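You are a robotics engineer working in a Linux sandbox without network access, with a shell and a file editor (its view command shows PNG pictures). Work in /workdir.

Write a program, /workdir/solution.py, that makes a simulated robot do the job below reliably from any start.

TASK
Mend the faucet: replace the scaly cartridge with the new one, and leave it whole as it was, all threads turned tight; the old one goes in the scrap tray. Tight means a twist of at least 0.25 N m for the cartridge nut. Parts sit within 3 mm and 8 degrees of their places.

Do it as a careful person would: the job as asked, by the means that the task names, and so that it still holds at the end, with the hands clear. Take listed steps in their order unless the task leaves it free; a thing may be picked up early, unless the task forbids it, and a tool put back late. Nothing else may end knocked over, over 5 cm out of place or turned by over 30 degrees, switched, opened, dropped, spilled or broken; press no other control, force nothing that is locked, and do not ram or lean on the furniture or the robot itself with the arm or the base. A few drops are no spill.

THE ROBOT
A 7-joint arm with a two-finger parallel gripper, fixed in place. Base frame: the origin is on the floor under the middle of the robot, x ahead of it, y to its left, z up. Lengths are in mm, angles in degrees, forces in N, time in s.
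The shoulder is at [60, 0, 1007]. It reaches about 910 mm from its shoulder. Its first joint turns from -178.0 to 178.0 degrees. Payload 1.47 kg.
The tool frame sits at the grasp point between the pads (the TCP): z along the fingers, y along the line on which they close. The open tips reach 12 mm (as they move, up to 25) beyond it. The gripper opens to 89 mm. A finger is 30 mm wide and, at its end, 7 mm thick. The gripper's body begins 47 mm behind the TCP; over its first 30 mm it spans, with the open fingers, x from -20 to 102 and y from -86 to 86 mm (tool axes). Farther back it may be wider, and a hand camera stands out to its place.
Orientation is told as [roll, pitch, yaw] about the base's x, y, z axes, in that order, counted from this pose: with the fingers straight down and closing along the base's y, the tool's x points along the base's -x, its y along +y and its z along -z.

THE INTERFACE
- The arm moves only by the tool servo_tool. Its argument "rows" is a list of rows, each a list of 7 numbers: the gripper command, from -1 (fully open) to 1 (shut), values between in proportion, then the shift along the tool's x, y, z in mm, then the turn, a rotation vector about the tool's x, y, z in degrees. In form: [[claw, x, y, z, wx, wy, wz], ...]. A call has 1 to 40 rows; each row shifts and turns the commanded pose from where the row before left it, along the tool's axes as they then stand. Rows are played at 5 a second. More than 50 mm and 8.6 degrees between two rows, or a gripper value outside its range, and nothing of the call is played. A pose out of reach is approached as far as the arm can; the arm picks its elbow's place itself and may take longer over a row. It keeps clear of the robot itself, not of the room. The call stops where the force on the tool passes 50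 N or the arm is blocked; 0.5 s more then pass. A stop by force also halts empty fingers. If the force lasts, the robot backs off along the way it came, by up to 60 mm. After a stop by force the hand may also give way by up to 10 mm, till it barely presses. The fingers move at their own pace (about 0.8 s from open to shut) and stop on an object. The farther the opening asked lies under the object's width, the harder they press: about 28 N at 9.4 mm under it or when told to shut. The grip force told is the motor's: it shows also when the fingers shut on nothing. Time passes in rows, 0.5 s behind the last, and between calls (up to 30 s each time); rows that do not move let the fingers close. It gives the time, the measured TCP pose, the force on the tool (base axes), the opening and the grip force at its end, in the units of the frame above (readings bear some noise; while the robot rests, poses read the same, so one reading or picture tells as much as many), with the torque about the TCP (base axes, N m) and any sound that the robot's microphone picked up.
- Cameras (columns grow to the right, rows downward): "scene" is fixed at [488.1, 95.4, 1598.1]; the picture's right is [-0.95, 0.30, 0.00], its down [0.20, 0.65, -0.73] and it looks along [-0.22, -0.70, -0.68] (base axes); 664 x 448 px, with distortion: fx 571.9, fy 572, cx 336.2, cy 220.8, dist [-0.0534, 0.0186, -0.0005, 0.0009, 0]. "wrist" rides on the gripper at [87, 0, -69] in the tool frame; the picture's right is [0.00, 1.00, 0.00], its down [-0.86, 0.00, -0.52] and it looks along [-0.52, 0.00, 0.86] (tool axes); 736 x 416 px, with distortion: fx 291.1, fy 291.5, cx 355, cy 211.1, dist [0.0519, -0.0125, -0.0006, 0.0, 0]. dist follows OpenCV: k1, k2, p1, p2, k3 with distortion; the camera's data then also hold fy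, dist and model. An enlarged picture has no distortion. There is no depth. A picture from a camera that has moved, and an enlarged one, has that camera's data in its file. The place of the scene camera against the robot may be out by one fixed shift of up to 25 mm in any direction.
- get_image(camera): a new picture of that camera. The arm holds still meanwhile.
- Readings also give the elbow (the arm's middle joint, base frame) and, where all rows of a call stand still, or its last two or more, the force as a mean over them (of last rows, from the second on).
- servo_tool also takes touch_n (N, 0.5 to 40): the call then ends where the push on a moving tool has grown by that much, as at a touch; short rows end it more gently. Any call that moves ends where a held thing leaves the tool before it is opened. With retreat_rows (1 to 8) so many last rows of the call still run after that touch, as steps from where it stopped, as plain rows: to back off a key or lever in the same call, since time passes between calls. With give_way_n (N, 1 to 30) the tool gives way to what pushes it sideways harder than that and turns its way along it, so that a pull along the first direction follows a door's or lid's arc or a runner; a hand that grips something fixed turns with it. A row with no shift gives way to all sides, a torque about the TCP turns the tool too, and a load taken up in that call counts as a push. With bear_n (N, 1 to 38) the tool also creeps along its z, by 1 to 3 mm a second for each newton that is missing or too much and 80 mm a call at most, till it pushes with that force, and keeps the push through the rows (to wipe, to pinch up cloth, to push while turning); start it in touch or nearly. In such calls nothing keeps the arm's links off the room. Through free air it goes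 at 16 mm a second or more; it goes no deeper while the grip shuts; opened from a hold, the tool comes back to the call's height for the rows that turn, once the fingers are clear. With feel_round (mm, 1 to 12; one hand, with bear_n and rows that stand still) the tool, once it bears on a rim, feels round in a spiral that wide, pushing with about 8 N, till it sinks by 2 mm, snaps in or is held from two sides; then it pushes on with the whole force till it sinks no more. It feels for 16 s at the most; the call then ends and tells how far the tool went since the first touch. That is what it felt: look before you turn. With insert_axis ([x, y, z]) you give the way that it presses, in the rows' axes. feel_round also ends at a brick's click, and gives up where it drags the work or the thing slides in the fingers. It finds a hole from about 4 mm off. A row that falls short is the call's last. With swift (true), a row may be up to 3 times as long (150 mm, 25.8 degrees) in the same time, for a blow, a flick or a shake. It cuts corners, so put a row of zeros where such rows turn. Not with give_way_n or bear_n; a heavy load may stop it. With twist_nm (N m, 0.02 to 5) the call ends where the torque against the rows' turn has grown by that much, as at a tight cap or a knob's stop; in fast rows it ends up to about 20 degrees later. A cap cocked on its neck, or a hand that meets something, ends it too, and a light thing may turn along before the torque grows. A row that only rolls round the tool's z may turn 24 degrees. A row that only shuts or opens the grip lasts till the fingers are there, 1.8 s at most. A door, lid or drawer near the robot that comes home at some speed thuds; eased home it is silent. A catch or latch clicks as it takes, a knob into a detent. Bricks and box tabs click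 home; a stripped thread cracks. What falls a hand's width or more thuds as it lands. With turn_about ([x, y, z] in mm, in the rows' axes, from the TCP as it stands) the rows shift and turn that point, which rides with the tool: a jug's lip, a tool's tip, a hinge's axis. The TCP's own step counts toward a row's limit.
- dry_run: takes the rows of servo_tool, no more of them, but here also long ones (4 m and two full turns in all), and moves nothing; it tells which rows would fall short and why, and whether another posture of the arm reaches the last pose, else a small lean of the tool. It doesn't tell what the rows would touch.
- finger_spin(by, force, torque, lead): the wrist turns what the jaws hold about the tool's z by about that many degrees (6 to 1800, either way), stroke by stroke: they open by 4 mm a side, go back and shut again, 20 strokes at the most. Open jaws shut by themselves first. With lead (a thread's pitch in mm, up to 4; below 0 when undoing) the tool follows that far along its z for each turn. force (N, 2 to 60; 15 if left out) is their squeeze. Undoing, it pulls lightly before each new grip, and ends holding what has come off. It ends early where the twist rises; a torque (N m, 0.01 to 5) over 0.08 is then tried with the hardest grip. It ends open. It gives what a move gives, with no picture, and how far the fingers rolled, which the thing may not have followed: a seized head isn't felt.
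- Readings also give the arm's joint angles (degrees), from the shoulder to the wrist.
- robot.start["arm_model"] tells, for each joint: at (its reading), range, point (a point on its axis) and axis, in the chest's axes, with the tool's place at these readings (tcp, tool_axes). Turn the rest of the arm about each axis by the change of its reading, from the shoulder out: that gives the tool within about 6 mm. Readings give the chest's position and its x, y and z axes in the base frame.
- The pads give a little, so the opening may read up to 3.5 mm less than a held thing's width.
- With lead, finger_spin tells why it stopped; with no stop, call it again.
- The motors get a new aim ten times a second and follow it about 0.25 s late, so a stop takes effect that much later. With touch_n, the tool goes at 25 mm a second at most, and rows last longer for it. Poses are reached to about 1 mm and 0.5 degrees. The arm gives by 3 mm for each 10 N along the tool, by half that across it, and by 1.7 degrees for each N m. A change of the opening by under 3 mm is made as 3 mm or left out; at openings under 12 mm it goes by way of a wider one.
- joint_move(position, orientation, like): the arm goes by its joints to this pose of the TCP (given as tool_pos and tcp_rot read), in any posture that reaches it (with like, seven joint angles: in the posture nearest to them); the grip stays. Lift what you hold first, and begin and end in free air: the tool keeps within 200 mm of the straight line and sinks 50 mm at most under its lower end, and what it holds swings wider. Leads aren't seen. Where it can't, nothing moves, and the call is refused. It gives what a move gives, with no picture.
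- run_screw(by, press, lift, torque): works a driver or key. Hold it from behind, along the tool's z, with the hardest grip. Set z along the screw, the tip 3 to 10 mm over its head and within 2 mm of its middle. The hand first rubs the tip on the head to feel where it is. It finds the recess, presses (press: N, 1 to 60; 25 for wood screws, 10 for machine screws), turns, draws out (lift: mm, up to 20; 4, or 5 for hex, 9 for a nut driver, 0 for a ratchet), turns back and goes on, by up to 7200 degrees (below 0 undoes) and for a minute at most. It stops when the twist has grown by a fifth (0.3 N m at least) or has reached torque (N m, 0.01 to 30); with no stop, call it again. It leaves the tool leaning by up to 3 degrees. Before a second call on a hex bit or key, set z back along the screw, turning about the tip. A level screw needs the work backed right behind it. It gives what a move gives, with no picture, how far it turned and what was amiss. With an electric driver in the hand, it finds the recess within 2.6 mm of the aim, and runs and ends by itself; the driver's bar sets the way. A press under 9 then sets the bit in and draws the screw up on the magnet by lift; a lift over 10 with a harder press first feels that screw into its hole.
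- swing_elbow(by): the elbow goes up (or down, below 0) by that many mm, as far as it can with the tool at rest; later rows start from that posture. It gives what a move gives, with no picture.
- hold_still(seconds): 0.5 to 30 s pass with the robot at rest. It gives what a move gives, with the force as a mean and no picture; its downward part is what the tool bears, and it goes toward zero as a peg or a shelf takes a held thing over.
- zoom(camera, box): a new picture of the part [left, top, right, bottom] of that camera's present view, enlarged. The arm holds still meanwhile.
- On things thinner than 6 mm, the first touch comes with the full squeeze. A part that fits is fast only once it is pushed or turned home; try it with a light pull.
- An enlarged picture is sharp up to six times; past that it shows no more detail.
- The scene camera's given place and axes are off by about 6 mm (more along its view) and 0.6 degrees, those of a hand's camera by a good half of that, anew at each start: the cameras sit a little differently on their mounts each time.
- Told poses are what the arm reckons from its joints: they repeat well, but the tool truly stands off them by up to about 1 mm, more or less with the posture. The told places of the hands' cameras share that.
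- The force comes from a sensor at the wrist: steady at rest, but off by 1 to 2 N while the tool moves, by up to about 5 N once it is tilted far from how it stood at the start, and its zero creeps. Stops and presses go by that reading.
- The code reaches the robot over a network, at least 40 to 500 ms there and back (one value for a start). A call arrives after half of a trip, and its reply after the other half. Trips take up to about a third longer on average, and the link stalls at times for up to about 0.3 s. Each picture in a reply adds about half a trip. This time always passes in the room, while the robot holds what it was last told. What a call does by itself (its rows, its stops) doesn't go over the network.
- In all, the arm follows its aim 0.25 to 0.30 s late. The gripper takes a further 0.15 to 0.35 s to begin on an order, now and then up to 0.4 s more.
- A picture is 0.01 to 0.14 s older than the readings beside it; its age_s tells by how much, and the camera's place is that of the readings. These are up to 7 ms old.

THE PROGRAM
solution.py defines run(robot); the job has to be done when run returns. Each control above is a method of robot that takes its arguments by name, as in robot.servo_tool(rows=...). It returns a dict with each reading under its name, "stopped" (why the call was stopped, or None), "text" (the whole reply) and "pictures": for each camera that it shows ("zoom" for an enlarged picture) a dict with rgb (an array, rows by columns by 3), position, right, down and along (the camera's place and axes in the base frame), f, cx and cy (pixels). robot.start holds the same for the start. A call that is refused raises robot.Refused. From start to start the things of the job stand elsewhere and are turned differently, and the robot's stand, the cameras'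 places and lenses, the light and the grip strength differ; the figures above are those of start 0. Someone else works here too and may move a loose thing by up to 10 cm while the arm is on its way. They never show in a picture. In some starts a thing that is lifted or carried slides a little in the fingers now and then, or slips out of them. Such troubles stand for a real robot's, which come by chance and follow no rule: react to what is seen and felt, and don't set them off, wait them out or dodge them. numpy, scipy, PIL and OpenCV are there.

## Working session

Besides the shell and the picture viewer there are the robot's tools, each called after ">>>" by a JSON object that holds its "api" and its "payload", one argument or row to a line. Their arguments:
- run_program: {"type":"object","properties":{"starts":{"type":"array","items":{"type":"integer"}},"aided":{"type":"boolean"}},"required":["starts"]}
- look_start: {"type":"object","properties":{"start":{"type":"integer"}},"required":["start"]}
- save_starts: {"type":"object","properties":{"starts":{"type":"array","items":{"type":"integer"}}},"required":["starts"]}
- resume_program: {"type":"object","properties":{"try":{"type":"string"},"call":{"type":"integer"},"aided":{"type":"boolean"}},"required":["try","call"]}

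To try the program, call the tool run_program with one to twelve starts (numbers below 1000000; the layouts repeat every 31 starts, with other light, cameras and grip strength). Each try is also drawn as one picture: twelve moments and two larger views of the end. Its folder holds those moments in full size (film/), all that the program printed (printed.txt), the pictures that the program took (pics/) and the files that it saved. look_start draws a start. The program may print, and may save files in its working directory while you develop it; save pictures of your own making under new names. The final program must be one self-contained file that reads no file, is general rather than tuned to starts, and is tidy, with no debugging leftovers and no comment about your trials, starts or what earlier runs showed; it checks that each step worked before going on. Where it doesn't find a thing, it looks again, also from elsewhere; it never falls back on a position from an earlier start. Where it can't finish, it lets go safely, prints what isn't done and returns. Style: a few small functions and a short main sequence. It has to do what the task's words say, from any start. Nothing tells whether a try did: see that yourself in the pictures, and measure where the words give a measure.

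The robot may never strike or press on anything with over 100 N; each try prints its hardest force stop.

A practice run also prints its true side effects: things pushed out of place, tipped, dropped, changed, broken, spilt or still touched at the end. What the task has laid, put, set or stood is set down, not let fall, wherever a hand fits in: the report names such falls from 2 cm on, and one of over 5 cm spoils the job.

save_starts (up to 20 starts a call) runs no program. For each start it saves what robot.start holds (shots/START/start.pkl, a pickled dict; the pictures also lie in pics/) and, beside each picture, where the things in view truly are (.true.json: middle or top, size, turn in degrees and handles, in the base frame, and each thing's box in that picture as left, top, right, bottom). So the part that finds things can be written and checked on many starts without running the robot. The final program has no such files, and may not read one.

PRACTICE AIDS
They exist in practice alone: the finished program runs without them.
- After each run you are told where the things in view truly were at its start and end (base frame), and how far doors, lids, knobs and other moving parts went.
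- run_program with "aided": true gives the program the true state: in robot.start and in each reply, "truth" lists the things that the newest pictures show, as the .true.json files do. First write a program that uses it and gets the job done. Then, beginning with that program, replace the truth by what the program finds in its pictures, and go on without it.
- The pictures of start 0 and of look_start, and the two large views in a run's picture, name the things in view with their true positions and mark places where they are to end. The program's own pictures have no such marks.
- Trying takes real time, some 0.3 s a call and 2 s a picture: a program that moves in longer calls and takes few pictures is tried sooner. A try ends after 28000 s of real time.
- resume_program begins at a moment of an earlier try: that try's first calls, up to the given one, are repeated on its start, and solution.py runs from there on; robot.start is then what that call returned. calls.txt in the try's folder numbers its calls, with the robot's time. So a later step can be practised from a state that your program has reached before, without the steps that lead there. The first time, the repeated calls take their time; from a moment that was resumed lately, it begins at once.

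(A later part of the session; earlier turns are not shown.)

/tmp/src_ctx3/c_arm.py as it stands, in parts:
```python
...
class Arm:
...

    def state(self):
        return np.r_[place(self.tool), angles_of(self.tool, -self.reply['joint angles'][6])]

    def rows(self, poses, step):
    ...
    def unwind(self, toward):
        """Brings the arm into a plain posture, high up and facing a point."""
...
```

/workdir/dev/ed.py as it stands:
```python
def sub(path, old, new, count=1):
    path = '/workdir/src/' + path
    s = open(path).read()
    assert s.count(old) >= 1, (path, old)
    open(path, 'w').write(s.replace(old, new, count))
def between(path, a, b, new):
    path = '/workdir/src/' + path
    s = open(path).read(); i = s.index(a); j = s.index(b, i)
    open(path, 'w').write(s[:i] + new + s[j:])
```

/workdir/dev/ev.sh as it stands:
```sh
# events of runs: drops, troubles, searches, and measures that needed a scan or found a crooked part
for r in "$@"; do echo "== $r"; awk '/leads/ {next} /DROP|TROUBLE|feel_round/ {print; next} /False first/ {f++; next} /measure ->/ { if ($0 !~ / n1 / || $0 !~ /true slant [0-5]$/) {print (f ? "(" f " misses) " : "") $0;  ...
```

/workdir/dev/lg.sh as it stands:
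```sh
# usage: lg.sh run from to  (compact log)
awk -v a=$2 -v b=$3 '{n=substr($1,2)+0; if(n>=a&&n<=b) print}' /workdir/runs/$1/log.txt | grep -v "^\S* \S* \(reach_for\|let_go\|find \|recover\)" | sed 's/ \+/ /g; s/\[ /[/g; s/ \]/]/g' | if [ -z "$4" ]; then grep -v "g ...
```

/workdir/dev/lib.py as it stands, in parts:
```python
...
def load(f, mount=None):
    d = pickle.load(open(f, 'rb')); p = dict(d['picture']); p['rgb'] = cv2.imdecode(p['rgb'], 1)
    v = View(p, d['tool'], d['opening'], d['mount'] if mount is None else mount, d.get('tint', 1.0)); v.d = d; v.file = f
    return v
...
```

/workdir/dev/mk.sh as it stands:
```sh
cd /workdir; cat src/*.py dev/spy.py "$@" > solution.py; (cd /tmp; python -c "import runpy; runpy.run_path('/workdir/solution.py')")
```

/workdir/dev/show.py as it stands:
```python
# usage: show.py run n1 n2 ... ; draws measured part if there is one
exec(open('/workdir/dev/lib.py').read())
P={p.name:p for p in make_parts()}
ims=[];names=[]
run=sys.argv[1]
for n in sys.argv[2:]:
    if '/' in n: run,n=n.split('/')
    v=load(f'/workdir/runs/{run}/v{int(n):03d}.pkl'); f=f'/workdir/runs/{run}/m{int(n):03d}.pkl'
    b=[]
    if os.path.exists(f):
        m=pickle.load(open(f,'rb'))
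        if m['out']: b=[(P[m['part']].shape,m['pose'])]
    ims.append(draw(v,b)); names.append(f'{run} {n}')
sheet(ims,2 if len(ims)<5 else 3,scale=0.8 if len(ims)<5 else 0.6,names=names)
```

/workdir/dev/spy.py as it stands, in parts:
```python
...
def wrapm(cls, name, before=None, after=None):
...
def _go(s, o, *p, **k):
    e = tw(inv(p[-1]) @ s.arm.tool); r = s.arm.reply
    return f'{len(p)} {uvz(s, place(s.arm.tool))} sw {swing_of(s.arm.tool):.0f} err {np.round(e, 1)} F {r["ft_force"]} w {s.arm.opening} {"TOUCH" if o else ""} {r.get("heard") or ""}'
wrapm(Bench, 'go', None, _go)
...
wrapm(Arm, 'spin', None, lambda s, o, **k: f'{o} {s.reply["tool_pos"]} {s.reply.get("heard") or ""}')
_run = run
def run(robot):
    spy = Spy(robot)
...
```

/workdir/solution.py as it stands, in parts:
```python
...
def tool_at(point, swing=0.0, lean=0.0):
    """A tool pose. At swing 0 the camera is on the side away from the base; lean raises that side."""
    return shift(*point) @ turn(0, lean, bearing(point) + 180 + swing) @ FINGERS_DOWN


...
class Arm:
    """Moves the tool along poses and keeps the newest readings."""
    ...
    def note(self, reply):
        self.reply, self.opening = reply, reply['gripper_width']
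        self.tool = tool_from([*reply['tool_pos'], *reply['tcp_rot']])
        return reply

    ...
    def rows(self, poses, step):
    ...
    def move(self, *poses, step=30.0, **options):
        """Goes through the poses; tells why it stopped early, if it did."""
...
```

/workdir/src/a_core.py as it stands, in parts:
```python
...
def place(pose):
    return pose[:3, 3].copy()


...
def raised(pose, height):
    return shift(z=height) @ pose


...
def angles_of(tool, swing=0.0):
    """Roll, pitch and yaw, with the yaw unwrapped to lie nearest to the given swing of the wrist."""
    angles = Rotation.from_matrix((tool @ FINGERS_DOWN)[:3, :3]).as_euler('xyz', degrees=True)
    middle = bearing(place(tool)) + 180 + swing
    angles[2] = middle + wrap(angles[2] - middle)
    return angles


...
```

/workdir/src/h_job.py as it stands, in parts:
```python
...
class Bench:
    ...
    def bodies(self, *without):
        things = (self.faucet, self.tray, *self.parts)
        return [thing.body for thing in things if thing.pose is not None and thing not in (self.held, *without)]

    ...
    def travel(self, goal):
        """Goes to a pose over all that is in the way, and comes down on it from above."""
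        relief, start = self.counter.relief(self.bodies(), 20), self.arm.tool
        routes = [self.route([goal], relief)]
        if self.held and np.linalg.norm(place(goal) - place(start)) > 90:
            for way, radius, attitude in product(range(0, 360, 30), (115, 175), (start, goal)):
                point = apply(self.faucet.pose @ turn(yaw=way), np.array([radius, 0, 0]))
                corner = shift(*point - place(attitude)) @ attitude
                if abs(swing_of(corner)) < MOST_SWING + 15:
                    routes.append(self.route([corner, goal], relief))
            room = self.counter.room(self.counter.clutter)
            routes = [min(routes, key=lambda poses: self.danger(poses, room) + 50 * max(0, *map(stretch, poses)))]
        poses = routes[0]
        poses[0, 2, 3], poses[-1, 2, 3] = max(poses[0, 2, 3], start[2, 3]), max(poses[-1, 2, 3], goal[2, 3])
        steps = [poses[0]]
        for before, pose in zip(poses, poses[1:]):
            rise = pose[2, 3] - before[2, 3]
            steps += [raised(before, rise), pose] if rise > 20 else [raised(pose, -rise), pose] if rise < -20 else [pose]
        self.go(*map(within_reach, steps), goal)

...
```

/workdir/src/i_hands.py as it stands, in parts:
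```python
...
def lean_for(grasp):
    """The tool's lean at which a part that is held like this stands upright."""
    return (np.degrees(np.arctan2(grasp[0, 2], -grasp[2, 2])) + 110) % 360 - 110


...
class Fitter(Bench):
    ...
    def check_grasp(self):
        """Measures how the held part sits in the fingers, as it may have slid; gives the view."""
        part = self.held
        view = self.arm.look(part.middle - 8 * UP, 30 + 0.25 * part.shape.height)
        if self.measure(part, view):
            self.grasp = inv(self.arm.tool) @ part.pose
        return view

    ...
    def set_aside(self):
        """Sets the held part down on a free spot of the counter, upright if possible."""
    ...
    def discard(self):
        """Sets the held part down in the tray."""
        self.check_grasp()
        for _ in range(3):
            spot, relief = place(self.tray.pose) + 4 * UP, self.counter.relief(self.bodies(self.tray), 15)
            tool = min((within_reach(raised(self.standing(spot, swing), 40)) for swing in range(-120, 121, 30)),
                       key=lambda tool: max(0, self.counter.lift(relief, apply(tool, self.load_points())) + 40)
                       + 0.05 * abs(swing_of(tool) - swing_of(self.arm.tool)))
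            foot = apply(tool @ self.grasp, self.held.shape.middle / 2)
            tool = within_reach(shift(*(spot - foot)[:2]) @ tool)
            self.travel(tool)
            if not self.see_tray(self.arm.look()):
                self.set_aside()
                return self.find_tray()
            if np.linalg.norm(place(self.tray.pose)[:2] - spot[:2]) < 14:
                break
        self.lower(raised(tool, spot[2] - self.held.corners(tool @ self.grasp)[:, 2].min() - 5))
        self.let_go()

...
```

>>> {"api": "run_program", "payload": {
  "starts": [29,30,31,32,33,34,35,36,37,38,39,40],
  "aided": true
}}

```text
start 29: the program ran to its end; ended at 356 s after 171 calls; force stops 0; side effects: none; picture: runs/027_start29/film.png
truly, at the start (base frame, mm): new cartridge middle [380.0, -302.0, 860.0], turned 139.0 degrees; faucet handle middle [493.0, -334.0, 983.0], turned -135.0 degrees; cover ring middle [470.0, -357.0, 960.0], turned -135.0 degrees; mixer scrap top [341.0, -534.0, 824.0], turned -103.0 degrees; spare faucet body middle [491.0, -337.0, 886.0], turned -135.0 degrees
truly, at the end (base frame, mm): new cartridge middle [380.0, -302.0, 860.0], turned 139.0 degrees; faucet handle middle [673.0, -191.0, 834.0], turned -106.0 degrees; cartridge nut middle [576.0, -208.0, 830.0], turned 8.0 degrees; cover ring middle [349.0, -416.0, 828.0], turned -144.0 degrees; scaly cartridge middle [429.0, -487.0, 860.0], turned 16.0 degrees; mixer scrap top [340.0, -536.0, 824.0], turned -103.0 degrees; scrap tray middle [340.0, -536.0, 831.0], turned -103.0 degrees; spare faucet body middle [491.0, -337.0, 886.0], turned -135.0 degrees; towel tongs middle [507.0, -514.0, 828.0], turned -135.0 degrees; sprung arm of the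 tongs middle [516.0, -543.0, 828.0], turned to 12.0 degrees (shut 0.0, open 12.0); hair dryer middle [585.0, -685.0, 853.0], turned -135.0 degrees; lipstick cap middle [651.0, -396.0, 871.0], turned -135.0 degrees; lipstick middle [651.0, -396.0, 853.0], turned -135.0 degrees
truly, parts that move: sprung arm of the tongs turns from 0 (shut) to 12 (open) degrees: 12 at the start, 12 to 12 on the way, 12 at the end; straightener arm turns from -9 (shut) to 0 (open) degrees: -9 at the start, -9 to -9 on the way, -9 at the end; hair dryer switch slides from 0 (shut) to 18 (open) mm: 0 at the start, 0 to 0 on the way, 0 at the end
Stopped: a move was stopped: out of reach. Not done: put the old cartridge in the tray; put in the new cartridge; screw the nut tight; snap the cover ring on; put the handle on; see that the old cartridge is still in the tray
21 troubles

start 30: the program ran to its end; ended at 584 s after 220 calls; force stops 0; side effects: none; picture: runs/027_start30/film.png
truly, at the start (base frame, mm): new cartridge middle [350.0, -524.0, 860.0], turned 172.0 degrees; faucet handle middle [493.0, -475.0, 983.0], turned -135.0 degrees; cover ring middle [470.0, -498.0, 960.0], turned -135.0 degrees; mixer scrap top [287.0, -619.0, 824.0], turned -161.0 degrees
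truly, at the end (base frame, mm): faucet handle middle [493.0, -476.0, 983.0], turned -134.0 degrees; cover ring middle [470.0, -499.0, 960.0], turned -155.0 degrees; scaly cartridge middle [291.0, -618.0, 864.0], turned -159.0 degrees; mixer scrap top [287.0, -619.0, 824.0], turned -161.0 degrees; scrap tray middle [287.0, -619.0, 831.0], turned -161.0 degrees; spare faucet body middle [490.0, -478.0, 886.0], turned -135.0 degrees; towel tongs middle [507.0, -655.0, 828.0], turned -135.0 degrees; sprung arm of the tongs middle [516.0, -684.0, 828.0], turned to 12.0 degrees (shut 0.0, open 12.0); hair dryer middle [585.0, -827.0, 853.0], turned -135.0 degrees
truly, parts that move: sprung arm of the tongs turns from 0 (shut) to 12 (open) degrees: 12 at the start, 12 to 12 on the way, 12 at the end; straightener arm turns from -9 (shut) to 0 (open) degrees: -9 at the start, -9 to -9 on the way, -9 at the end; makeup mirror head turns from 0 (shut) to 35 (open) degrees: -0 at the start, -0 to -0 on the way, -0 at the end; hair dryer switch slides from 0 (shut) to 18 (open) mm: 0 at the start, 0 to 0 on the way, 0 at the end
The faucet is mended and the old cartridge is in the scrap tray.
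0 troubles

start 31: the program ran to its end; ended at 527 s after 223 calls; force stops 0; side effects: none; picture: runs/027_start31/film.png
truly, at the start (base frame, mm): new cartridge middle [335.0, -475.0, 860.0], turned -81.0 degrees; faucet handle middle [529.0, -440.0, 983.0], turned -135.0 degrees; cover ring middle [506.0, -463.0, 960.0], turned -135.0 degrees; mixer scrap top [344.0, -638.0, 824.0], turned -106.0 degrees; scrap tray middle [344.0, -638.0, 831.0], turned -106.0 degrees
truly, at the end (base frame, mm): faucet handle middle [528.0, -440.0, 984.0], turned -134.0 degrees; cover ring middle [505.0, -463.0, 960.0], turned 108.0 degrees; scaly cartridge middle [345.0, -635.0, 864.0], turned -163.0 degrees; mixer scrap top [344.0, -638.0, 824.0], turned -106.0 degrees; scrap tray middle [344.0, -638.0, 831.0], turned -106.0 degrees; towel tongs middle [542.0, -620.0, 828.0], turned -135.0 degrees; sprung arm of the tongs middle [551.0, -649.0, 828.0], turned to 12.0 degrees (shut 0.0, open 12.0); spare faucet body middle [526.0, -443.0, 886.0], turned -135.0 degrees
truly, parts that move: sprung arm of the tongs turns from 0 (shut) to 12 (open) degrees: 12 at the start, 12 to 12 on the way, 12 at the end; straightener arm turns from -9 (shut) to 0 (open) degrees: -9 at the start, -9 to -9 on the way, -9 at the end; makeup mirror head turns from 0 (shut) to 35 (open) degrees: -0 at the start, -0 to -0 on the way, -0 at the end; hair dryer switch slides from 0 (shut) to 18 (open) mm: 0 at the start, 0 to 0 on the way, 0 at the end
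The faucet is mended and the old cartridge is in the scrap tray.
0 troubles

start 32: the program ran to its end; ended at 543 s after 220 calls; force stops 0; side effects: none; picture: runs/027_start32/film.png
truly, at the start (base frame, mm): new cartridge middle [481.0, -329.0, 860.0], turned -175.0 degrees; faucet handle middle [599.0, -369.0, 983.0], turned -135.0 degrees; cover ring middle [576.0, -392.0, 960.0], turned -135.0 degrees; mixer scrap top [410.0, -525.0, 824.0], turned -78.0 degrees
truly, at the end (base frame, mm): faucet handle middle [599.0, -370.0, 983.0], turned -135.0 degrees; cover ring middle [576.0, -392.0, 960.0], turned -74.0 degrees; scaly cartridge middle [410.0, -522.0, 864.0], turned -160.0 degrees; mixer scrap top [410.0, -525.0, 824.0], turned -78.0 degrees; scrap tray middle [410.0, -525.0, 831.0], turned -78.0 degrees; towel tongs middle [613.0, -549.0, 828.0], turned -135.0 degrees; spare faucet body middle [597.0, -372.0, 886.0], turned -135.0 degrees; sprung arm of the tongs middle [622.0, -578.0, 828.0], turned to 12.0 degrees (shut 0.0, open 12.0); hair dryer middle [691.0, -721.0, 853.0], turned -135.0 degrees; hair dryer switch middle [659.0, -761.0, 872.0], slid to 0.0 (shut 0.0, open 18.0); lipstick cap middle [757.0, -431.0, 871.0], turned -135.0 degrees; lipstick middle [757.0, -431.0, 853.0], turned -135.0 degrees; right bench drawer middle [610.0, -465.0, 669.0], slid to 0.0 (shut 0.0, open 400.0)
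truly, parts that move: sprung arm of the tongs turns from 0 (shut) to 12 (open) degrees: 12 at the start, 12 to 12 on the way, 12 at the end; straightener arm turns from -9 (shut) to 0 (open) degrees: -9 at the start, -9 to -9 on the way, -9 at the end; makeup mirror head turns from 0 (shut) to 35 (open) degrees: -0 at the start, -0 to -0 on the way, -0 at the end; right bench drawer slides from 0 (shut) to 400 (open) mm: 0 at the start, 0 to 0 on the way, 0 at the end; hair dryer switch slides from 0 (shut) to 18 (open) mm: 0 at the start, 0 to 0 on the way, 0 at the end
The faucet is mended and the old cartridge is in the scrap tray.
0 troubles

start 33: the program ran to its end; ended at 565 s after 224 calls; force stops 0; side effects: none; picture: runs/027_start33/film.png
truly, at the start (base frame, mm): new cartridge middle [354.0, -535.0, 860.0], turned 24.0 degrees; faucet handle middle [493.0, -476.0, 983.0], turned -135.0 degrees; cover ring middle [470.0, -499.0, 960.0], turned -135.0 degrees; mixer scrap top [265.0, -652.0, 824.0], turned -62.0 degrees
truly, at the end (base frame, mm): faucet handle middle [493.0, -475.0, 983.0], turned -135.0 degrees; cover ring middle [470.0, -498.0, 960.0], turned 164.0 degrees; scaly cartridge middle [262.0, -646.0, 864.0], turned -147.0 degrees; mixer scrap top [265.0, -652.0, 824.0], turned -62.0 degrees; scrap tray middle [265.0, -652.0, 831.0], turned -62.0 degrees; towel tongs middle [507.0, -655.0, 828.0], turned -135.0 degrees; sprung arm of the tongs middle [516.0, -685.0, 828.0], turned to 12.0 degrees (shut 0.0, open 12.0); spare faucet body middle [491.0, -478.0, 886.0], turned -135.0 degrees; hair dryer middle [585.0, -827.0, 853.0], turned -135.0 degrees; hair dryer switch middle [553.0, -867.0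, 872.0], slid to 0.0 (shut 0.0, open 18.0); lipstick cap middle [651.0, -537.0, 871.0], turned -135.0 degrees; right bench drawer middle [504.0, -571.0, 669.0], slid to 0.0 (shut 0.0, open 400.0); lipstick middle [651.0, -537.0, 853.0], turned -135.0 degrees
truly, parts that move: sprung arm of the tongs turns from 0 (shut) to 12 (open) degrees: 12 at the start, 12 to 12 on the way, 12 at the end; straightener arm turns from -9 (shut) to 0 (open) degrees: -9 at the start, -9 to -9 on the way, -9 at the end; right bench drawer slides from 0 (shut) to 400 (open) mm: 0 at the start, 0 to 0 on the way, 0 at the end; hair dryer switch slides from 0 (shut) to 18 (open) mm: 0 at the start, 0 to 0 on the way, 0 at the end
The faucet is mended and the old cartridge is in the scrap tray.
0 troubles

start 34: the program ran to its end; ended at 545 s after 222 calls; force stops 0; side effects: none; picture: runs/027_start34/film.png
truly, at the start (base frame, mm): new cartridge middle [453.0, -269.0, 860.0], turned 37.0 degrees; faucet handle middle [564.0, -334.0, 983.0], turned -135.0 degrees; cover ring middle [541.0, -357.0, 960.0], turned -135.0 degrees; mixer scrap top [392.0, -474.0, 824.0], turned 123.0 degrees
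truly, at the end (base frame, mm): faucet handle middle [564.0, -334.0, 983.0], turned -135.0 degrees; cover ring middle [541.0, -357.0, 960.0], turned 88.0 degrees; scaly cartridge middle [392.0, -474.0, 864.0], turned -159.0 degrees; mixer scrap top [392.0, -474.0, 824.0], turned 123.0 degrees; scrap tray middle [392.0, -474.0, 831.0], turned 123.0 degrees; towel tongs middle [578.0, -514.0, 828.0], turned -135.0 degrees; spare faucet body middle [561.0, -337.0, 886.0], turned -135.0 degrees; sprung arm of the tongs middle [586.0, -543.0, 828.0], turned to 12.0 degrees (shut 0.0, open 12.0); hair dryer middle [656.0, -685.0, 853.0], turned -135.0 degrees
truly, parts that move: sprung arm of the tongs turns from 0 (shut) to 12 (open) degrees: 12 at the start, 12 to 12 on the way, 12 at the end; straightener arm turns from -9 (shut) to 0 (open) degrees: -9 at the start, -9 to -9 on the way, -9 at the end; makeup mirror head turns from 0 (shut) to 35 (open) degrees: -0 at the start, -0 to -0 on the way, -0 at the end; hair dryer switch slides from 0 (shut) to 18 (open) mm: 0 at the start, 0 to 0 on the way, 0 at the end
The faucet is mended and the old cartridge is in the scrap tray.
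0 troubles

start 35: the program ran to its end; ended at 541 s after 231 calls; force stops 0; side effects: none; picture: runs/027_start35/film.png
truly, at the start (base frame, mm): new cartridge middle [402.0, -354.0, 860.0], turned -88.0 degrees; faucet handle middle [493.0, -405.0, 983.0], turned -135.0 degrees; cover ring middle [470.0, -428.0, 960.0], turned -135.0 degrees; mixer scrap top [301.0, -584.0, 824.0], turned 159.0 degrees
truly, at the end (base frame, mm): faucet handle middle [493.0, -404.0, 984.0], turned -135.0 degrees; cover ring middle [470.0, -428.0, 960.0], turned -118.0 degrees; scaly cartridge middle [298.0, -580.0, 864.0], turned -160.0 degrees; mixer scrap top [301.0, -584.0, 824.0], turned 159.0 degrees; scrap tray middle [301.0, -584.0, 831.0], turned 159.0 degrees; towel tongs middle [507.0, -585.0, 828.0], turned -135.0 degrees; sprung arm of the tongs middle [516.0, -614.0, 828.0], turned to 12.0 degrees (shut 0.0, open 12.0); spare faucet body middle [490.0, -407.0, 886.0], turned -135.0 degrees; hair dryer middle [585.0, -756.0, 853.0], turned -135.0 degrees; hair dryer switch middle [553.0, -797.0, 872.0], slid to 0.0 (shut 0.0, open 18.0)
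truly, parts that move: sprung arm of the tongs turns from 0 (shut) to 12 (open) degrees: 12 at the start, 12 to 12 on the way, 12 at the end; straightener arm turns from -9 (shut) to 0 (open) degrees: -9 at the start, -9 to -9 on the way, -9 at the end; makeup mirror head turns from 0 (shut) to 35 (open) degrees: -0 at the start, -0 to -0 on the way, -0 at the end; hair dryer switch slides from 0 (shut) to 18 (open) mm: 0 at the start, 0 to 0 on the way, 0 at the end
The faucet is mended and the old cartridge is in the scrap tray.
0 troubles

start 36: the program ran to its end; ended at 532 s after 219 calls; force stops 0; side effects: none; picture: runs/027_start36/film.png
truly, at the start (base frame, mm): new cartridge middle [433.0, -360.0, 860.0], turned 129.0 degrees; faucet handle middle [529.0, -440.0, 983.0], turned -135.0 degrees; cover ring middle [506.0, -463.0, 960.0], turned -135.0 degrees; mixer scrap top [375.0, -548.0, 824.0], turned 21.0 degrees; scrap tray middle [375.0, -548.0, 831.0], turned 21.0 degrees; spare faucet body middle [526.0, -443.0, 886.0], turned -135.0 degrees
truly, at the end (base frame, mm): faucet handle middle [528.0, -440.0, 983.0], turned -134.0 degrees; cover ring middle [506.0, -463.0, 960.0], turned 172.0 degrees; scaly cartridge middle [374.0, -548.0, 864.0], turned -134.0 degrees; mixer scrap top [375.0, -548.0, 824.0], turned 21.0 degrees; scrap tray middle [375.0, -548.0, 831.0], turned 21.0 degrees; spare faucet body middle [526.0, -443.0, 886.0], turned -135.0 degrees; towel tongs middle [542.0, -620.0, 828.0], turned -135.0 degrees; sprung arm of the tongs middle [551.0, -649.0, 828.0], turned to 12.0 degrees (shut 0.0, open 12.0); hair dryer middle [621.0, -791.0, 853.0], turned -135.0 degrees; lipstick cap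 middle [686.0, -502.0, 871.0], turned -135.0 degrees; lipstick middle [686.0, -502.0, 853.0], turned -135.0 degrees; hair dryer switch middle [588.0, -832.0, 872.0], slid to 0.0 (shut 0.0, open 18.0); right bench drawer middle [539.0, -536.0, 669.0], slid to 0.0 (shut 0.0, open 400.0); makeup sponge middle [746.0, -463.0, 834.0]; straightener arm middle [759.0, -681.0, 872.0], turned to -9.0 degrees (shut -9.0, open 0.0)
truly, parts that move: sprung arm of the tongs turns from 0 (shut) to 12 (open) degrees: 12 at the start, 12 to 12 on the way, 12 at the end; straightener arm turns from -9 (shut) to 0 (open) degrees: -9 at the start, -9 to -9 on the way, -9 at the end; hair dryer switch slides from 0 (shut) to 18 (open) mm: 0 at the start, 0 to 0 on the way, 0 at the end; right bench drawer slides from 0 (shut) to 400 (open) mm: 0 at the start, 0 to 0 on the way, 0 at the end; middle bench drawer slides from 0 (shut) to 400 (open) mm: 0 at the start, 0 to 0 on the way, 0 at the end
The faucet is mended and the old cartridge is in the scrap tray.
0 troubles

start 37: the program ran to its end; ended at 539 s after 223 calls; force stops 0; side effects: none; picture: runs/027_start37/film.png
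truly, at the start (base frame, mm): new cartridge middle [460.0, -356.0, 860.0], turned -166.0 degrees; faucet handle middle [599.0, -369.0, 983.0], turned -135.0 degrees; cover ring middle [576.0, -392.0, 960.0], turned -135.0 degrees; mixer scrap top [416.0, -480.0, 824.0], turned -49.0 degrees; scrap tray middle [416.0, -480.0, 831.0], turned -49.0 degrees
truly, at the end (base frame, mm): faucet handle middle [599.0, -369.0, 983.0], turned -135.0 degrees; cover ring middle [576.0, -392.0, 960.0], turned -163.0 degrees; scaly cartridge middle [415.0, -481.0, 864.0], turned -158.0 degrees; mixer scrap top [416.0, -480.0, 824.0], turned -49.0 degrees; scrap tray middle [416.0, -480.0, 831.0], turned -49.0 degrees; spare faucet body middle [596.0, -372.0, 886.0], turned -135.0 degrees; towel tongs middle [613.0, -549.0, 828.0], turned -135.0 degrees; sprung arm of the tongs middle [622.0, -578.0, 828.0], turned to 12.0 degrees (shut 0.0, open 12.0); hair dryer middle [691.0, -721.0, 853.0], turned -135.0 degrees; lipstick cap middle [757.0, -431.0, 871.0], turned -135.0 degrees; lipstick middle [757.0, -431.0, 853.0], turned -135.0 degrees; hair dryer switch middle [659.0, -761.0, 872.0], slid to 0.0 (shut 0.0, open 18.0); right bench drawer middle [610.0, -465.0, 669.0], slid to 0.0 (shut 0.0, open 400.0)
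truly, parts that move: sprung arm of the tongs turns from 0 (shut) to 12 (open) degrees: 12 at the start, 12 to 12 on the way, 12 at the end; straightener arm turns from -9 (shut) to 0 (open) degrees: -9 at the start, -9 to -9 on the way, -9 at the end; makeup mirror head turns from 0 (shut) to 35 (open) degrees: -0 at the start, -0 to -0 on the way, -0 at the end; right bench drawer slides from 0 (shut) to 400 (open) mm: 0 at the start, 0 to 0 on the way, 0 at the end; hair dryer switch slides from 0 (shut) to 18 (open) mm: 0 at the start, 0 to 0 on the way, 0 at the end
The faucet is mended and the old cartridge is in the scrap tray.
0 troubles

start 38: the program ran to its end; ended at 539 s after 223 calls; force stops 0; side effects: none; picture: runs/027_start38/film.png
truly, at the start (base frame, mm): new cartridge middle [229.0, -400.0, 860.0], turned -121.0 degrees; faucet handle middle [423.0, -405.0, 983.0], turned -135.0 degrees; cover ring middle [400.0, -428.0, 960.0], turned -135.0 degrees; mixer scrap top [256.0, -581.0, 824.0], turned -117.0 degrees; spare faucet body middle [420.0, -407.0, 886.0], turned -135.0 degrees; lipstick cap middle [580.0, -467.0, 871.0], turned -135.0 degrees; lipstick middle [580.0, -467.0, 853.0], turned -135.0 degrees; makeup sponge middle [640.0, -428.0, 834.0]
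truly, at the end (base frame, mm): faucet handle middle [422.0, -404.0, 983.0], turned -134.0 degrees; cover ring middle [399.0, -428.0, 960.0], turned -147.0 degrees; scaly cartridge middle [256.0, -577.0, 864.0], turned -160.0 degrees; mixer scrap top [256.0, -581.0, 824.0], turned -117.0 degrees; scrap tray middle [256.0, -581.0, 831.0], turned -117.0 degrees; towel tongs middle [436.0, -585.0, 828.0], turned -135.0 degrees; sprung arm of the tongs middle [445.0, -614.0, 828.0], turned to 12.0 degrees (shut 0.0, open 12.0); spare faucet body middle [420.0, -407.0, 886.0], turned -135.0 degrees; hair dryer middle [515.0, -756.0, 853.0], turned -135.0 degrees; hair dryer switch middle [482.0, -797.0, 872.0], slid to 0.0 (shut 0.0, open 18.0); right bench drawer middle [433.0, -500.0, 669.0], slid to 0.0 (shut 0.0, open 400.0); straightener arm middle [653.0, -646.0, 872.0], turned to -9.0 degrees (shut -9.0, open 0.0)
truly, parts that move: sprung arm of the tongs turns from 0 (shut) to 12 (open) degrees: 12 at the start, 12 to 12 on the way, 12 at the end; straightener arm turns from -9 (shut) to 0 (open) degrees: -9 at the start, -9 to -9 on the way, -9 at the end; hair dryer switch slides from 0 (shut) to 18 (open) mm: 0 at the start, 0 to 0 on the way, 0 at the end; right bench drawer slides from 0 (shut) to 400 (open) mm: 0 at the start, 0 to 0 on the way, 0 at the end; wax warmer dial turns from 0 (shut) to 180 (open) degrees: 0 at the start, 0 to 0 on the way, 0 at the end
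The faucet is mended and the old cartridge is in the scrap tray.
0 troubles

start 39: the program ran to its end; ended at 607 s after 236 calls; force stops 0; side effects: none; picture: runs/027_start39/film.png
truly, at the start (base frame, mm): new cartridge middle [260.0, -438.0, 860.0], turned -160.0 degrees; faucet handle middle [458.0, -440.0, 983.0], turned -135.0 degrees; cover ring middle [435.0, -463.0, 960.0], turned -135.0 degrees; mixer scrap top [243.0, -606.0, 824.0], turned 137.0 degrees; spare faucet body middle [455.0, -443.0, 886.0], turned -135.0 degrees
truly, at the end (base frame, mm): faucet handle middle [458.0, -440.0, 983.0], turned -135.0 degrees; cover ring middle [435.0, -463.0, 960.0], turned -2.0 degrees; scaly cartridge middle [245.0, -602.0, 864.0], turned -160.0 degrees; mixer scrap top [243.0, -606.0, 824.0], turned 137.0 degrees; scrap tray middle [243.0, -606.0, 831.0], turned 137.0 degrees; towel tongs middle [472.0, -620.0, 828.0], turned -135.0 degrees; sprung arm of the tongs middle [480.0, -649.0, 828.0], turned to 12.0 degrees (shut 0.0, open 12.0); spare faucet body middle [455.0, -443.0, 886.0], turned -135.0 degrees; hair dryer middle [550.0, -791.0, 853.0], turned -135.0 degrees; hair dryer switch middle [518.0, -832.0, 872.0], slid to 0.0 (shut 0.0, open 18.0); lipstick cap middle [615.0, -502.0, 871.0], turned -135.0 degrees; right bench drawer middle [469.0, -536.0, 669.0], slid to 0.0 (shut 0.0, open 400.0); lipstick middle [615.0, -502.0, 853.0], turned -135.0 degrees
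truly, parts that move: sprung arm of the tongs turns from 0 (shut) to 12 (open) degrees: 12 at the start, 12 to 12 on the way, 12 at the end; straightener arm turns from -9 (shut) to 0 (open) degrees: -9 at the start, -9 to -9 on the way, -9 at the end; right bench drawer slides from 0 (shut) to 400 (open) mm: 0 at the start, 0 to 0 on the way, 0 at the end; hair dryer switch slides from 0 (shut) to 18 (open) mm: 0 at the start, 0 to 0 on the way, 0 at the end
The faucet is mended and the old cartridge is in the scrap tray.
0 troubles

start 40: the program ran to its end; ended at 598 s after 222 calls; force stops 0; side effects: none; picture: runs/027_start40/film.png
truly, at the start (base frame, mm): new cartridge middle [386.0, -417.0, 860.0], turned 103.0 degrees; faucet handle middle [564.0, -405.0, 983.0], turned -135.0 degrees; cover ring middle [541.0, -428.0, 960.0], turned -135.0 degrees; mixer scrap top [391.0, -544.0, 824.0], turned -127.0 degrees; scrap tray middle [391.0, -544.0, 831.0], turned -127.0 degrees
truly, at the end (base frame, mm): faucet handle middle [564.0, -405.0, 983.0], turned -135.0 degrees; cover ring middle [541.0, -428.0, 960.0], turned 175.0 degrees; scaly cartridge middle [389.0, -541.0, 864.0], turned -161.0 degrees; mixer scrap top [391.0, -544.0, 824.0], turned -127.0 degrees; scrap tray middle [391.0, -544.0, 831.0], turned -127.0 degrees; spare faucet body middle [561.0, -407.0, 886.0], turned -135.0 degrees; towel tongs middle [578.0, -585.0, 828.0], turned -135.0 degrees; sprung arm of the tongs middle [586.0, -614.0, 828.0], turned to 12.0 degrees (shut 0.0, open 12.0); hair dryer middle [656.0, -756.0, 853.0], turned -135.0 degrees; lipstick cap middle [721.0, -467.0, 871.0], turned -135.0 degrees; hair dryer switch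 middle [624.0, -797.0, 872.0], slid to 0.0 (shut 0.0, open 18.0); lipstick middle [721.0, -467.0, 853.0], turned -135.0 degrees; right bench drawer middle [575.0, -500.0, 669.0], slid to 0.0 (shut 0.0, open 400.0); straightener arm middle [794.0, -646.0, 872.0], turned to -9.0 degrees (shut -9.0, open 0.0); makeup sponge middle [781.0, -428.0, 834.0]
truly, parts that move: sprung arm of the tongs turns from 0 (shut) to 12 (open) degrees: 12 at the start, 12 to 12 on the way, 12 at the end; straightener arm turns from -9 (shut) to 0 (open) degrees: -9 at the start, -9 to -9 on the way, -9 at the end; makeup mirror head turns from 0 (shut) to 35 (open) degrees: -0 at the start, -0 to -0 on the way, -0 at the end; right bench drawer slides from 0 (shut) to 400 (open) mm: 0 at the start, 0 to 0 on the way, 0 at the end; hair dryer switch slides from 0 (shut) to 18 (open) mm: 0 at the start, 0 to 0 on the way, 0 at the end
The faucet is mended and the old cartridge is in the scrap tray.
0 troubles
```

```bash
cd /workdir; sh dev/ev.sh 027_start29 | head -20; grep -n "TROUBLE" runs/027_start29/log.txt | head -3; sh dev/lg.sh 027_start29 100 135 all | cut -c1-160
```

```text
== 027_start29
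(1 misses) [37] new cartridge v37 True first 0.13 best 0.75 n29 [-24.6 102.1 40.7] slant 0.3 yaw -0 | err [0.2 -0.5 0.6] true slant 0
[50] handle v50 True first 0.30 best 0.83 n15 HELD lean 31.0 [0.1 0.1 190.7] slant 34.6 yaw 48 | err [-0.6 -0.2 0.1] true slant 33
[112] !! go: the old cartridge slipped out of the fingers
[118] old cartridge v118 True first 0.69 best 0.69 n1 [-155. 7.9 20.5] slant 92.9 yaw -72 | err [1.2 0.2 2.3] true slant 90
(2 misses) [123] old cartridge v123 True first 0.79 best 0.79 n1 [-156.6 8.8 17.6] slant 89.9 yaw -72 | err [-0.6 -0.3 -0.6] true slant 90
[129] old cartridge v129 True first 0.82 best 0.82 n1 HELD lean 89.8 [-155. 11. 36.] slant 89.9 yaw -72 | err [0. -0.7 -0.1] true slant 90
[132] old cartridge v132 True first 0.79 best 0.79 n1 HELD lean 89.7 [-219.8 -38.6 85.9] slant 24.4 yaw 54 | err [-1.1 -0.5 -0.3] true slant 25
[134] old cartridge v134 True first 0.70 best 0.70 n1 HELD lean 89.7 [-106.9 -83.4 64.2] slant 24.8 yaw 96 | err [-1.4 -0.8 -1.] true slant 25
[141] !! go: a move was stopped: out of reach
[143] !! go: a move was stopped: out of reach
94:[112 t270] TROUBLE in go: the old cartridge slipped out of the fingers
128:[141 t323] TROUBLE in go: a move was stopped: out of reach
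131:[143 t326] TROUBLE in go: a move was stopped: out of reach
[100 t250] measure -> the cartridge nut v100 True first 0.92 best 0.92 n1 [179.9 32. 10.5] slant 0.4 yaw -142 | err [-0.9 -0.6 0.2] true slant 0
[100 t250] persist =========== scrap the old cartridge
[101 t254] go -> 12 [-0.3 -0.1 212.] sw 11 err [0. 0.3 -0.1 0.1 -0. -0.] F [0.1, -0.3, -0.1] w 65.7 
[103 t255] track_faucet -> True [469.25 -357.54 819.83] 44.7
[104 t255] measure_faucet -> 0.65 [469.45 -357.38 819.82] 44.7
[104 t255] measure -> the old cartridge v104 True first 0.70 best 0.70 n1 [0. -0.4 130.9] slant 0.2 yaw 47 | err [-0.3 -0.6 0.7] true slant 0
[104 t255] take the old cartridge
[106 t259] go -> 2 [0.7 -0. 211.8] sw 13 err [-0.2 -0.8 0.6 0.1 0.2 0.1] F [0.3, -0.3, 0.2] w 40.9 
[107 t262] go -> 1 [-0.8 -0.1 159.3] sw 13 err [-0.6 0.7 -0.6 0.1 0.2 0.1] F [0.0, -0.5, 0.1] w 40.9 
[109 t265] go -> 1 [-0.5 0.1 208.7] sw 13 err [-0.4 0.4 0.3 -0.5 0.1 0.] F [0.2, -0.4, -0.7] w 24.8 
[109 t265] discard 
[110 t265] measure -> the old cartridge v110 True first 0.73 best 0.73 n1 HELD lean -0.9 [-1.4 -0.1 179.] slant 0.5 yaw 47 | err [-0.5 -0.5 -0.2] true slant 0
[112 t270] TROUBLE in go: the old cartridge slipped out of the fingers
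[114 t273] go -> 2 [-98.5 -15.6 244.2] sw 8 err [-0.4 -0.2 0.2 0. 0. 0.] F [0.2, -0.3, 0.0] w 38.8 
[114 t273] leads the old cartridge
[114 t273] leads the old cartridge
[116 t276] go -> 5 [-96.1 13.6 230.4] sw 0 err [0.7 -0.2 -0.1 0.2 -0.1 -0.] F [0.4, -0.2, 0.2] w 88.7 
[117 t276] track_faucet -> True [470.86 -357.39 819.83] 44.7
[118 t276] measure -> the old cartridge v118 True first 0.69 best 0.69 n1 [-155. 7.9 20.5] slant 92.9 yaw -72 | err [1.2 0.2 2.3] true slant 90
[119 t276] measure -> the old cartridge v119 False first 0.11 best 0.33 n29 [170.4 7.5 16.4] slant 75.6 yaw -128 | err [232.6 228.9 -1.7] true slant 90
[120 t276] measure -> the old cartridge v120 False first 0.19 best 0.44 n29 [139.4 37.1 16.2] slant 88.3 yaw 135 | err [189.8 228.1 -2.] true slant 90
[121 t289] go -> 17 [-135.2 -8.5 95.3] sw -116 err [0.7 0.2 0.1 -0. -0.1 0.2] F [0.3, -0.2, 0.0] w 88.7 
[123 t290] measure -> the old cartridge v123 True first 0.79 best 0.79 n1 [-156.6 8.8 17.6] slant 89.9 yaw -72 | err [-0.6 -0.3 -0.6] true slant 90
[123 t290] take the old cartridge
[125 t294] go -> 2 [-131.7 -11.4 87.6] sw -107 err [-0.4 -0.1 -0.5 0.2 0.2 0.] F [0.3, -0.3, -0.2] w 42.8 
[126 t297] go -> 1 [-132.2 -11.1 37.] sw -107 err [0.2 -0.6 0.7 -0.2 -0.1 -0.1] F [0.0, -0.6, 0.1] w 42.8 
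[128 t300] go -> 1 [-132.1 -11.2 56.5] sw -107 err [0. 0.1 0.4 0. 0. 0.] F [0.1, -0.4, -0.6] w 34.4 
[128 t300] discard 
[129 t300] measure -> the old cartridge v129 True first 0.82 best 0.82 n1 HELD lean 89.8 [-155. 11. 36.] slant 89.9 yaw -72 | err [0. -0.7 -0.1] true slant 90
[130 t307] go -> 15 [-209.1 -7.9 68.3] sw -0 err [-0.2 -0.5 -0.4 -0.3 0.3 0.1] F [0.3, -0.2, -0.4] w 34.4 
[131 t307] see_tray -> no
[131 t307] set_aside 
[132 t307] measure -> the old cartridge v132 True first 0.79 best 0.79 n1 HELD lean 89.7 [-219.8 -38.6 85.9] slant 24.4 yaw 54 | err [-1.1 -0.5 -0.3] true slant
[133 t310] go -> 8 [-119.2 -54.3 47.1] sw 31 err [0.5 0. -0.5 0.2 -0.1 0.1] F [0.0, -0.5, -0.5] w 34.4 
[134 t310] measure -> the old cartridge v134 True first 0.70 best 0.70 n1 HELD lean 89.7 [-106.9 -83.4 64.2] slant 24.8 yaw 96 | err [-1.4 -0.8 -1.] true slant 
[135 t312] go -> 1 [-120.1 -54.2 34.5] sw 32 err [-0.4 -0.1 -0.3 -0.3 -0.1 0.3] F [0.1, -0.3, -0.4] w 34.4 
```

```bash
cd /workdir && sh dev/lg.sh 027_start29 136 150 all | cut -c1-160; python dev/show.py 027_start29 131 134;  grep -n "" runs/027_start29/calls.txt | sed -n 138,143p | cut -c1-250
```

```text
[136 t313] go -> 1 [-120.3 -54.8 30.7] sw 34 err [9.9 0.4 -4.6 -0. -0.2 -0.3] F [0.5, -1.2, 0.8] w 34.4 TOUCH 
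[138 t318] go -> 2 [-134. -25.2 127.9] sw 35 err [-0.3 -0.4 -0.8 -0.1 0.2 0.] F [0.3, -0.4, -0.1] w 48.4 
[139 t322] go -> 8 [-207.9 -3.9 229.8] sw 0 err [0.4 -0.3 0.4 0. -0.2 -0.1] F [0.3, -0.4, -0.2] w 48.4 
[140 t322] see_tray -> [-218.9 -35. -0.] true [340.0, -536.0, 824.0] [340.05 -536.35 819.83]
[141 t323] TROUBLE in go: a move was stopped: out of reach
[143 t326] TROUBLE in go: a move was stopped: out of reach
[144 t327] TROUBLE in go: a move was stopped: out of reach
[146 t329] TROUBLE in go: a move was stopped: out of reach
[147 t330] TROUBLE in go: a move was stopped: out of reach
[149 t333] TROUBLE in go: a move was stopped: out of reach
[150 t334] TROUBLE in go: a move was stopped: out of reach
138:138 318.0 s servo_tool
139:139 321.6 s servo_tool
140:140 321.7 s get_image
141:141 323.2 s servo_tool
142:142 324.4 s servo_tool
143:143 325.5 s servo_tool
```

View /tmp/m1.png

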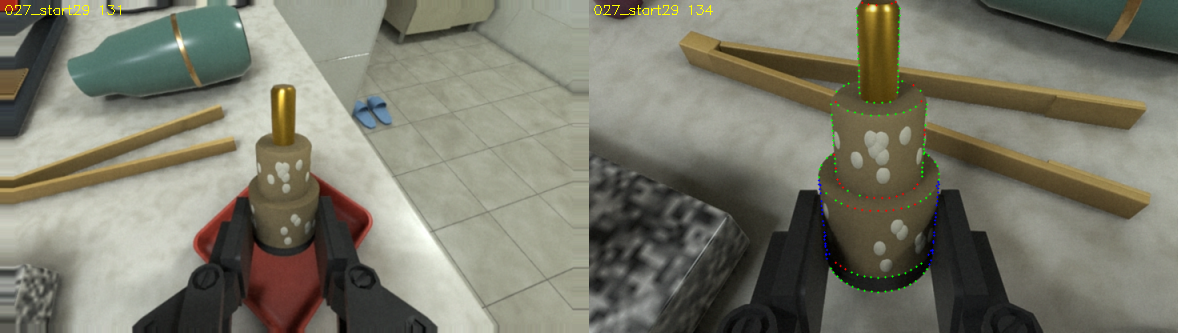

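```bash
cd /workdir && cat src/*.py > solution.py && cat >> solution.py <<'EOF'
def run(robot):
    s = robot.start
    print(s['joint angles'], s['tool_pos'], s['tcp_rot'], s['elbow'])
    print([j['range'] for j in s['arm_model']['joints']] if 'arm_model' in s else list(s))
    r = robot.servo_tool(rows=[[0, 0, 0, 0, 0, 0, 0]]); print(r['text'][:600])
    arm = Arm.__new__(Arm); arm.robot = robot; arm.claw = 0.0; arm.note(r)
    goal = tool_at(np.array([429., -487, 1050]), 0, 0)
    print(robot.dry_run(rows=arm.rows([goal], 30))['text'][:900])
    print(arm.move(goal), arm.reply['text'][:700])
EOF
```

```text
(no output)
```

>>> {"api": "resume_program", "payload": {
  "try": "027_start29",
  "call": 140
}}

```text
start 29: the program crashed; ended at 322 s after 0 calls; force stops 0; side effects: none; picture: runs/028_start29/film.png
truly, at the start (base frame, mm): new cartridge middle [380.0, -302.0, 860.0], turned 139.0 degrees; faucet handle middle [493.0, -334.0, 983.0], turned -135.0 degrees; cover ring middle [470.0, -357.0, 960.0], turned -135.0 degrees; mixer scrap top [341.0, -534.0, 824.0], turned -103.0 degrees; spare faucet body middle [491.0, -337.0, 886.0], turned -135.0 degrees
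truly, at the end (base frame, mm): new cartridge middle [380.0, -302.0, 860.0], turned 139.0 degrees; faucet handle middle [673.0, -191.0, 834.0], turned -106.0 degrees; cartridge nut middle [576.0, -208.0, 830.0], turned 8.0 degrees; cover ring middle [349.0, -416.0, 828.0], turned -144.0 degrees; scaly cartridge middle [429.0, -487.0, 860.0], turned 16.0 degrees; mixer scrap top [340.0, -536.0, 824.0], turned -103.0 degrees; scrap tray middle [340.0, -536.0, 831.0], turned -103.0 degrees; towel tongs middle [507.0, -514.0, 828.0], turned -135.0 degrees; sprung arm of the tongs middle [516.0, -543.0, 828.0], turned to 12.0 degrees (shut 0.0, open 12.0); spare faucet body middle [491.0, -337.0, 886.0], turned -135.0 degrees; hair dryer middle [585.0, -685.0, 853.0], turned -135.0 degrees; lipstick cap middle [651.0, -396.0, 871.0], turned -135.0 degrees; lipstick middle [651.0, -396.0, 853.0], turned -135.0 degrees; straightener arm middle [724.0, -575.0, 872.0], turned to -9.0 degrees (shut -9.0, open 0.0)
truly, parts that move: sprung arm of the tongs turns from 0 (shut) to 12 (open) degrees: 12 at the start, 12 to 12 on the way, 12 at the end; straightener arm turns from -9 (shut) to 0 (open) degrees: -9 at the start, -9 to -9 on the way, -9 at the end; right bench drawer slides from 0 (shut) to 400 (open) mm: 0 at the start, 0 to 0 on the way, 0 at the end; wax warmer dial turns from 0 (shut) to 180 (open) degrees: 0 at the start, 0 to 0 on the way, 0 at the end; hair dryer switch slides from 0 (shut) to 18 (open) mm: 0 at the start, 0 to 0 on the way, 0 at the end
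[-37.0, 52.8, -78.3, 51.6, -117.4, -86.7, 153.7] [325.8, -506.3, 1050.0] [0.0, 19.8, 117.8] [221.0, -185.1, 1176.1]
Traceback (most recent call last):
  File "solution.py", line 1337, in run
    print([j['range'] for j in s['arm_model']['joints']] if 'arm_model' in s else list(s))
                               ~~~~~~~~~~~~~~^^^^^^^^^^
KeyError: 'joints'
```

```bash
cd /workdir && ls shots | head -3 && python - <<'EOF'
import pickle,glob
s=pickle.load(open(sorted(glob.glob('/workdir/shots/*/start.pkl'))[0],'rb'))
m=s['arm_model']; print(type(m), list(m) if isinstance(m,dict) else '')
print(str(m)[:1500])
EOF
```

```text
0
1
10
<class 'dict'> ['at', 'range', 'point', 'axis', 'slides', 'tcp', 'tool_axes']
{'at': [-76.81, -9.58, -0.68, 79.7, -0.1, 109.94, 102.42], 'range': [[-175.0, 175.0], [-116.0, 118.0], [-175.0, 175.0], [-3.0, 181.0], [-175.0, 175.0], [-95.0, 178.0], [-175.0, 175.0]], 'point': [[60.0, 0.0, 0.0], [60.0, 0.0, 0.0], [48.9, 47.5, 288.9], [60.1, -3.1, 297.7], [123.8, -291.8, 487.0], [123.8, -291.8, 487.0], [140.2, -365.9, 389.9]], 'axis': [[0.0, 0.0, 1.0], [0.9736, 0.2282, 0.0], [-0.038, 0.162, 0.9861], [0.9762, 0.2167, 0.002], [0.2031, -0.9182, 0.3401], [0.9764, 0.2161, 0.0004], [0.0002, 0.0011, -1.0]], 'slides': [False, False, False, False, False, False, False], 'tcp': [140.2, -365.8, 240.1], 'tool_axes': [[-1.0, -0.0011, -0.0002], [-0.0011, 1.0, 0.0011], [0.0002, 0.0011, -1.0]]}
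```

```bash
cd /workdir && python - <<'EOF'
exec(open('/workdir/dev/ed.py').read())
sub('c_arm.py','''    def state(self):
        return np.r_[place(self.tool), angles_of(self.tool, -self.reply['joint angles'][6])]
''','''    def is_wound_up(self):
        """Whether the wrist has flipped over, or the arm has twisted so far that it cannot go on freely."""
        joints = self.reply['joint angles']
        return joints[5] < 15 or max(abs(joints[2]), abs(joints[4])) > 100

    def state(self):
        swing = 0 if self.is_wound_up() else -self.reply['joint angles'][6]
        return np.r_[place(self.tool), angles_of(self.tool, swing)]
''')
sub('h_job.py','''        relief, start = self.counter.relief(self.bodies(), 20), self.arm.tool
''','''        if self.arm.is_wound_up() and not self.held:
            self.arm.move(raised(self.arm.tool, self.counter.level + 330 - self.arm.tool[2, 3]))
            self.arm.unwind(place(goal))
        relief, start = self.counter.relief(self.bodies(), 20), self.arm.tool
''')
sub('i_hands.py','''        """Sets the held part down in the tray."""
        self.check_grasp()
''','''        """Sets the held part down in the tray, or aside for a new grip if it sits too crooked in the fingers."""
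        self.check_grasp()
        if abs(lean_for(self.grasp)) > 30:
            return self.set_aside()
''')
s=open('dev/spy.py').read()
s=s.replace('''w {s.arm.opening} {"TOUCH"''','''w {s.arm.opening} J {np.round(r["joint angles"]).astype(int)} {"TOUCH"''')
s=s.replace("_run = run\n","wrapm(Arm, 'unwind', lambda s, p: f'UNWIND {s.reply[\"joint angles\"]}', lambda s, o, p: f'{s.reply[\"joint angles\"]} {s.reply[\"stopped\"]}')\n_run = run\n")
open('dev/spy.py','w').write(s)
s=open('dev/ev.sh').read().replace('DROP|TROUBLE|feel_round','DROP|TROUBLE|feel_round|t[1-9][0-9]*. unwind')
open('dev/ev.sh','w').write(s)
EOF
sh dev/mk.sh; cat > /tmp/a.py <<'EOF'
exec(open('/workdir/dev/lib.py').read())
for r in sorted(glob.glob('/workdir/runs/027_*')):
    z=[]
    for f in sorted(glob.glob(r+'/v*.pkl')):
        t=pickle.load(open(f,'rb'))['truth'].get('faucet handle')
        if t: z.append(t['centre'][2])
    print(r[-7:],z[0],z[-1],end=' | ')
EOF
python /tmp/a.py
```

```text
start29 983.0 834.0 | start30 983.0 983.0 | start31 983.0 984.0 | start32 983.0 983.0 | start33 983.0 983.0 | start34 983.0 983.0 | start35 983.0 984.0 | start36 983.0 983.0 | start37 983.0 983.0 | start38 983.0 983.0 | start39 983.0 983.0 | start40 983.0 983.0 | 
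```

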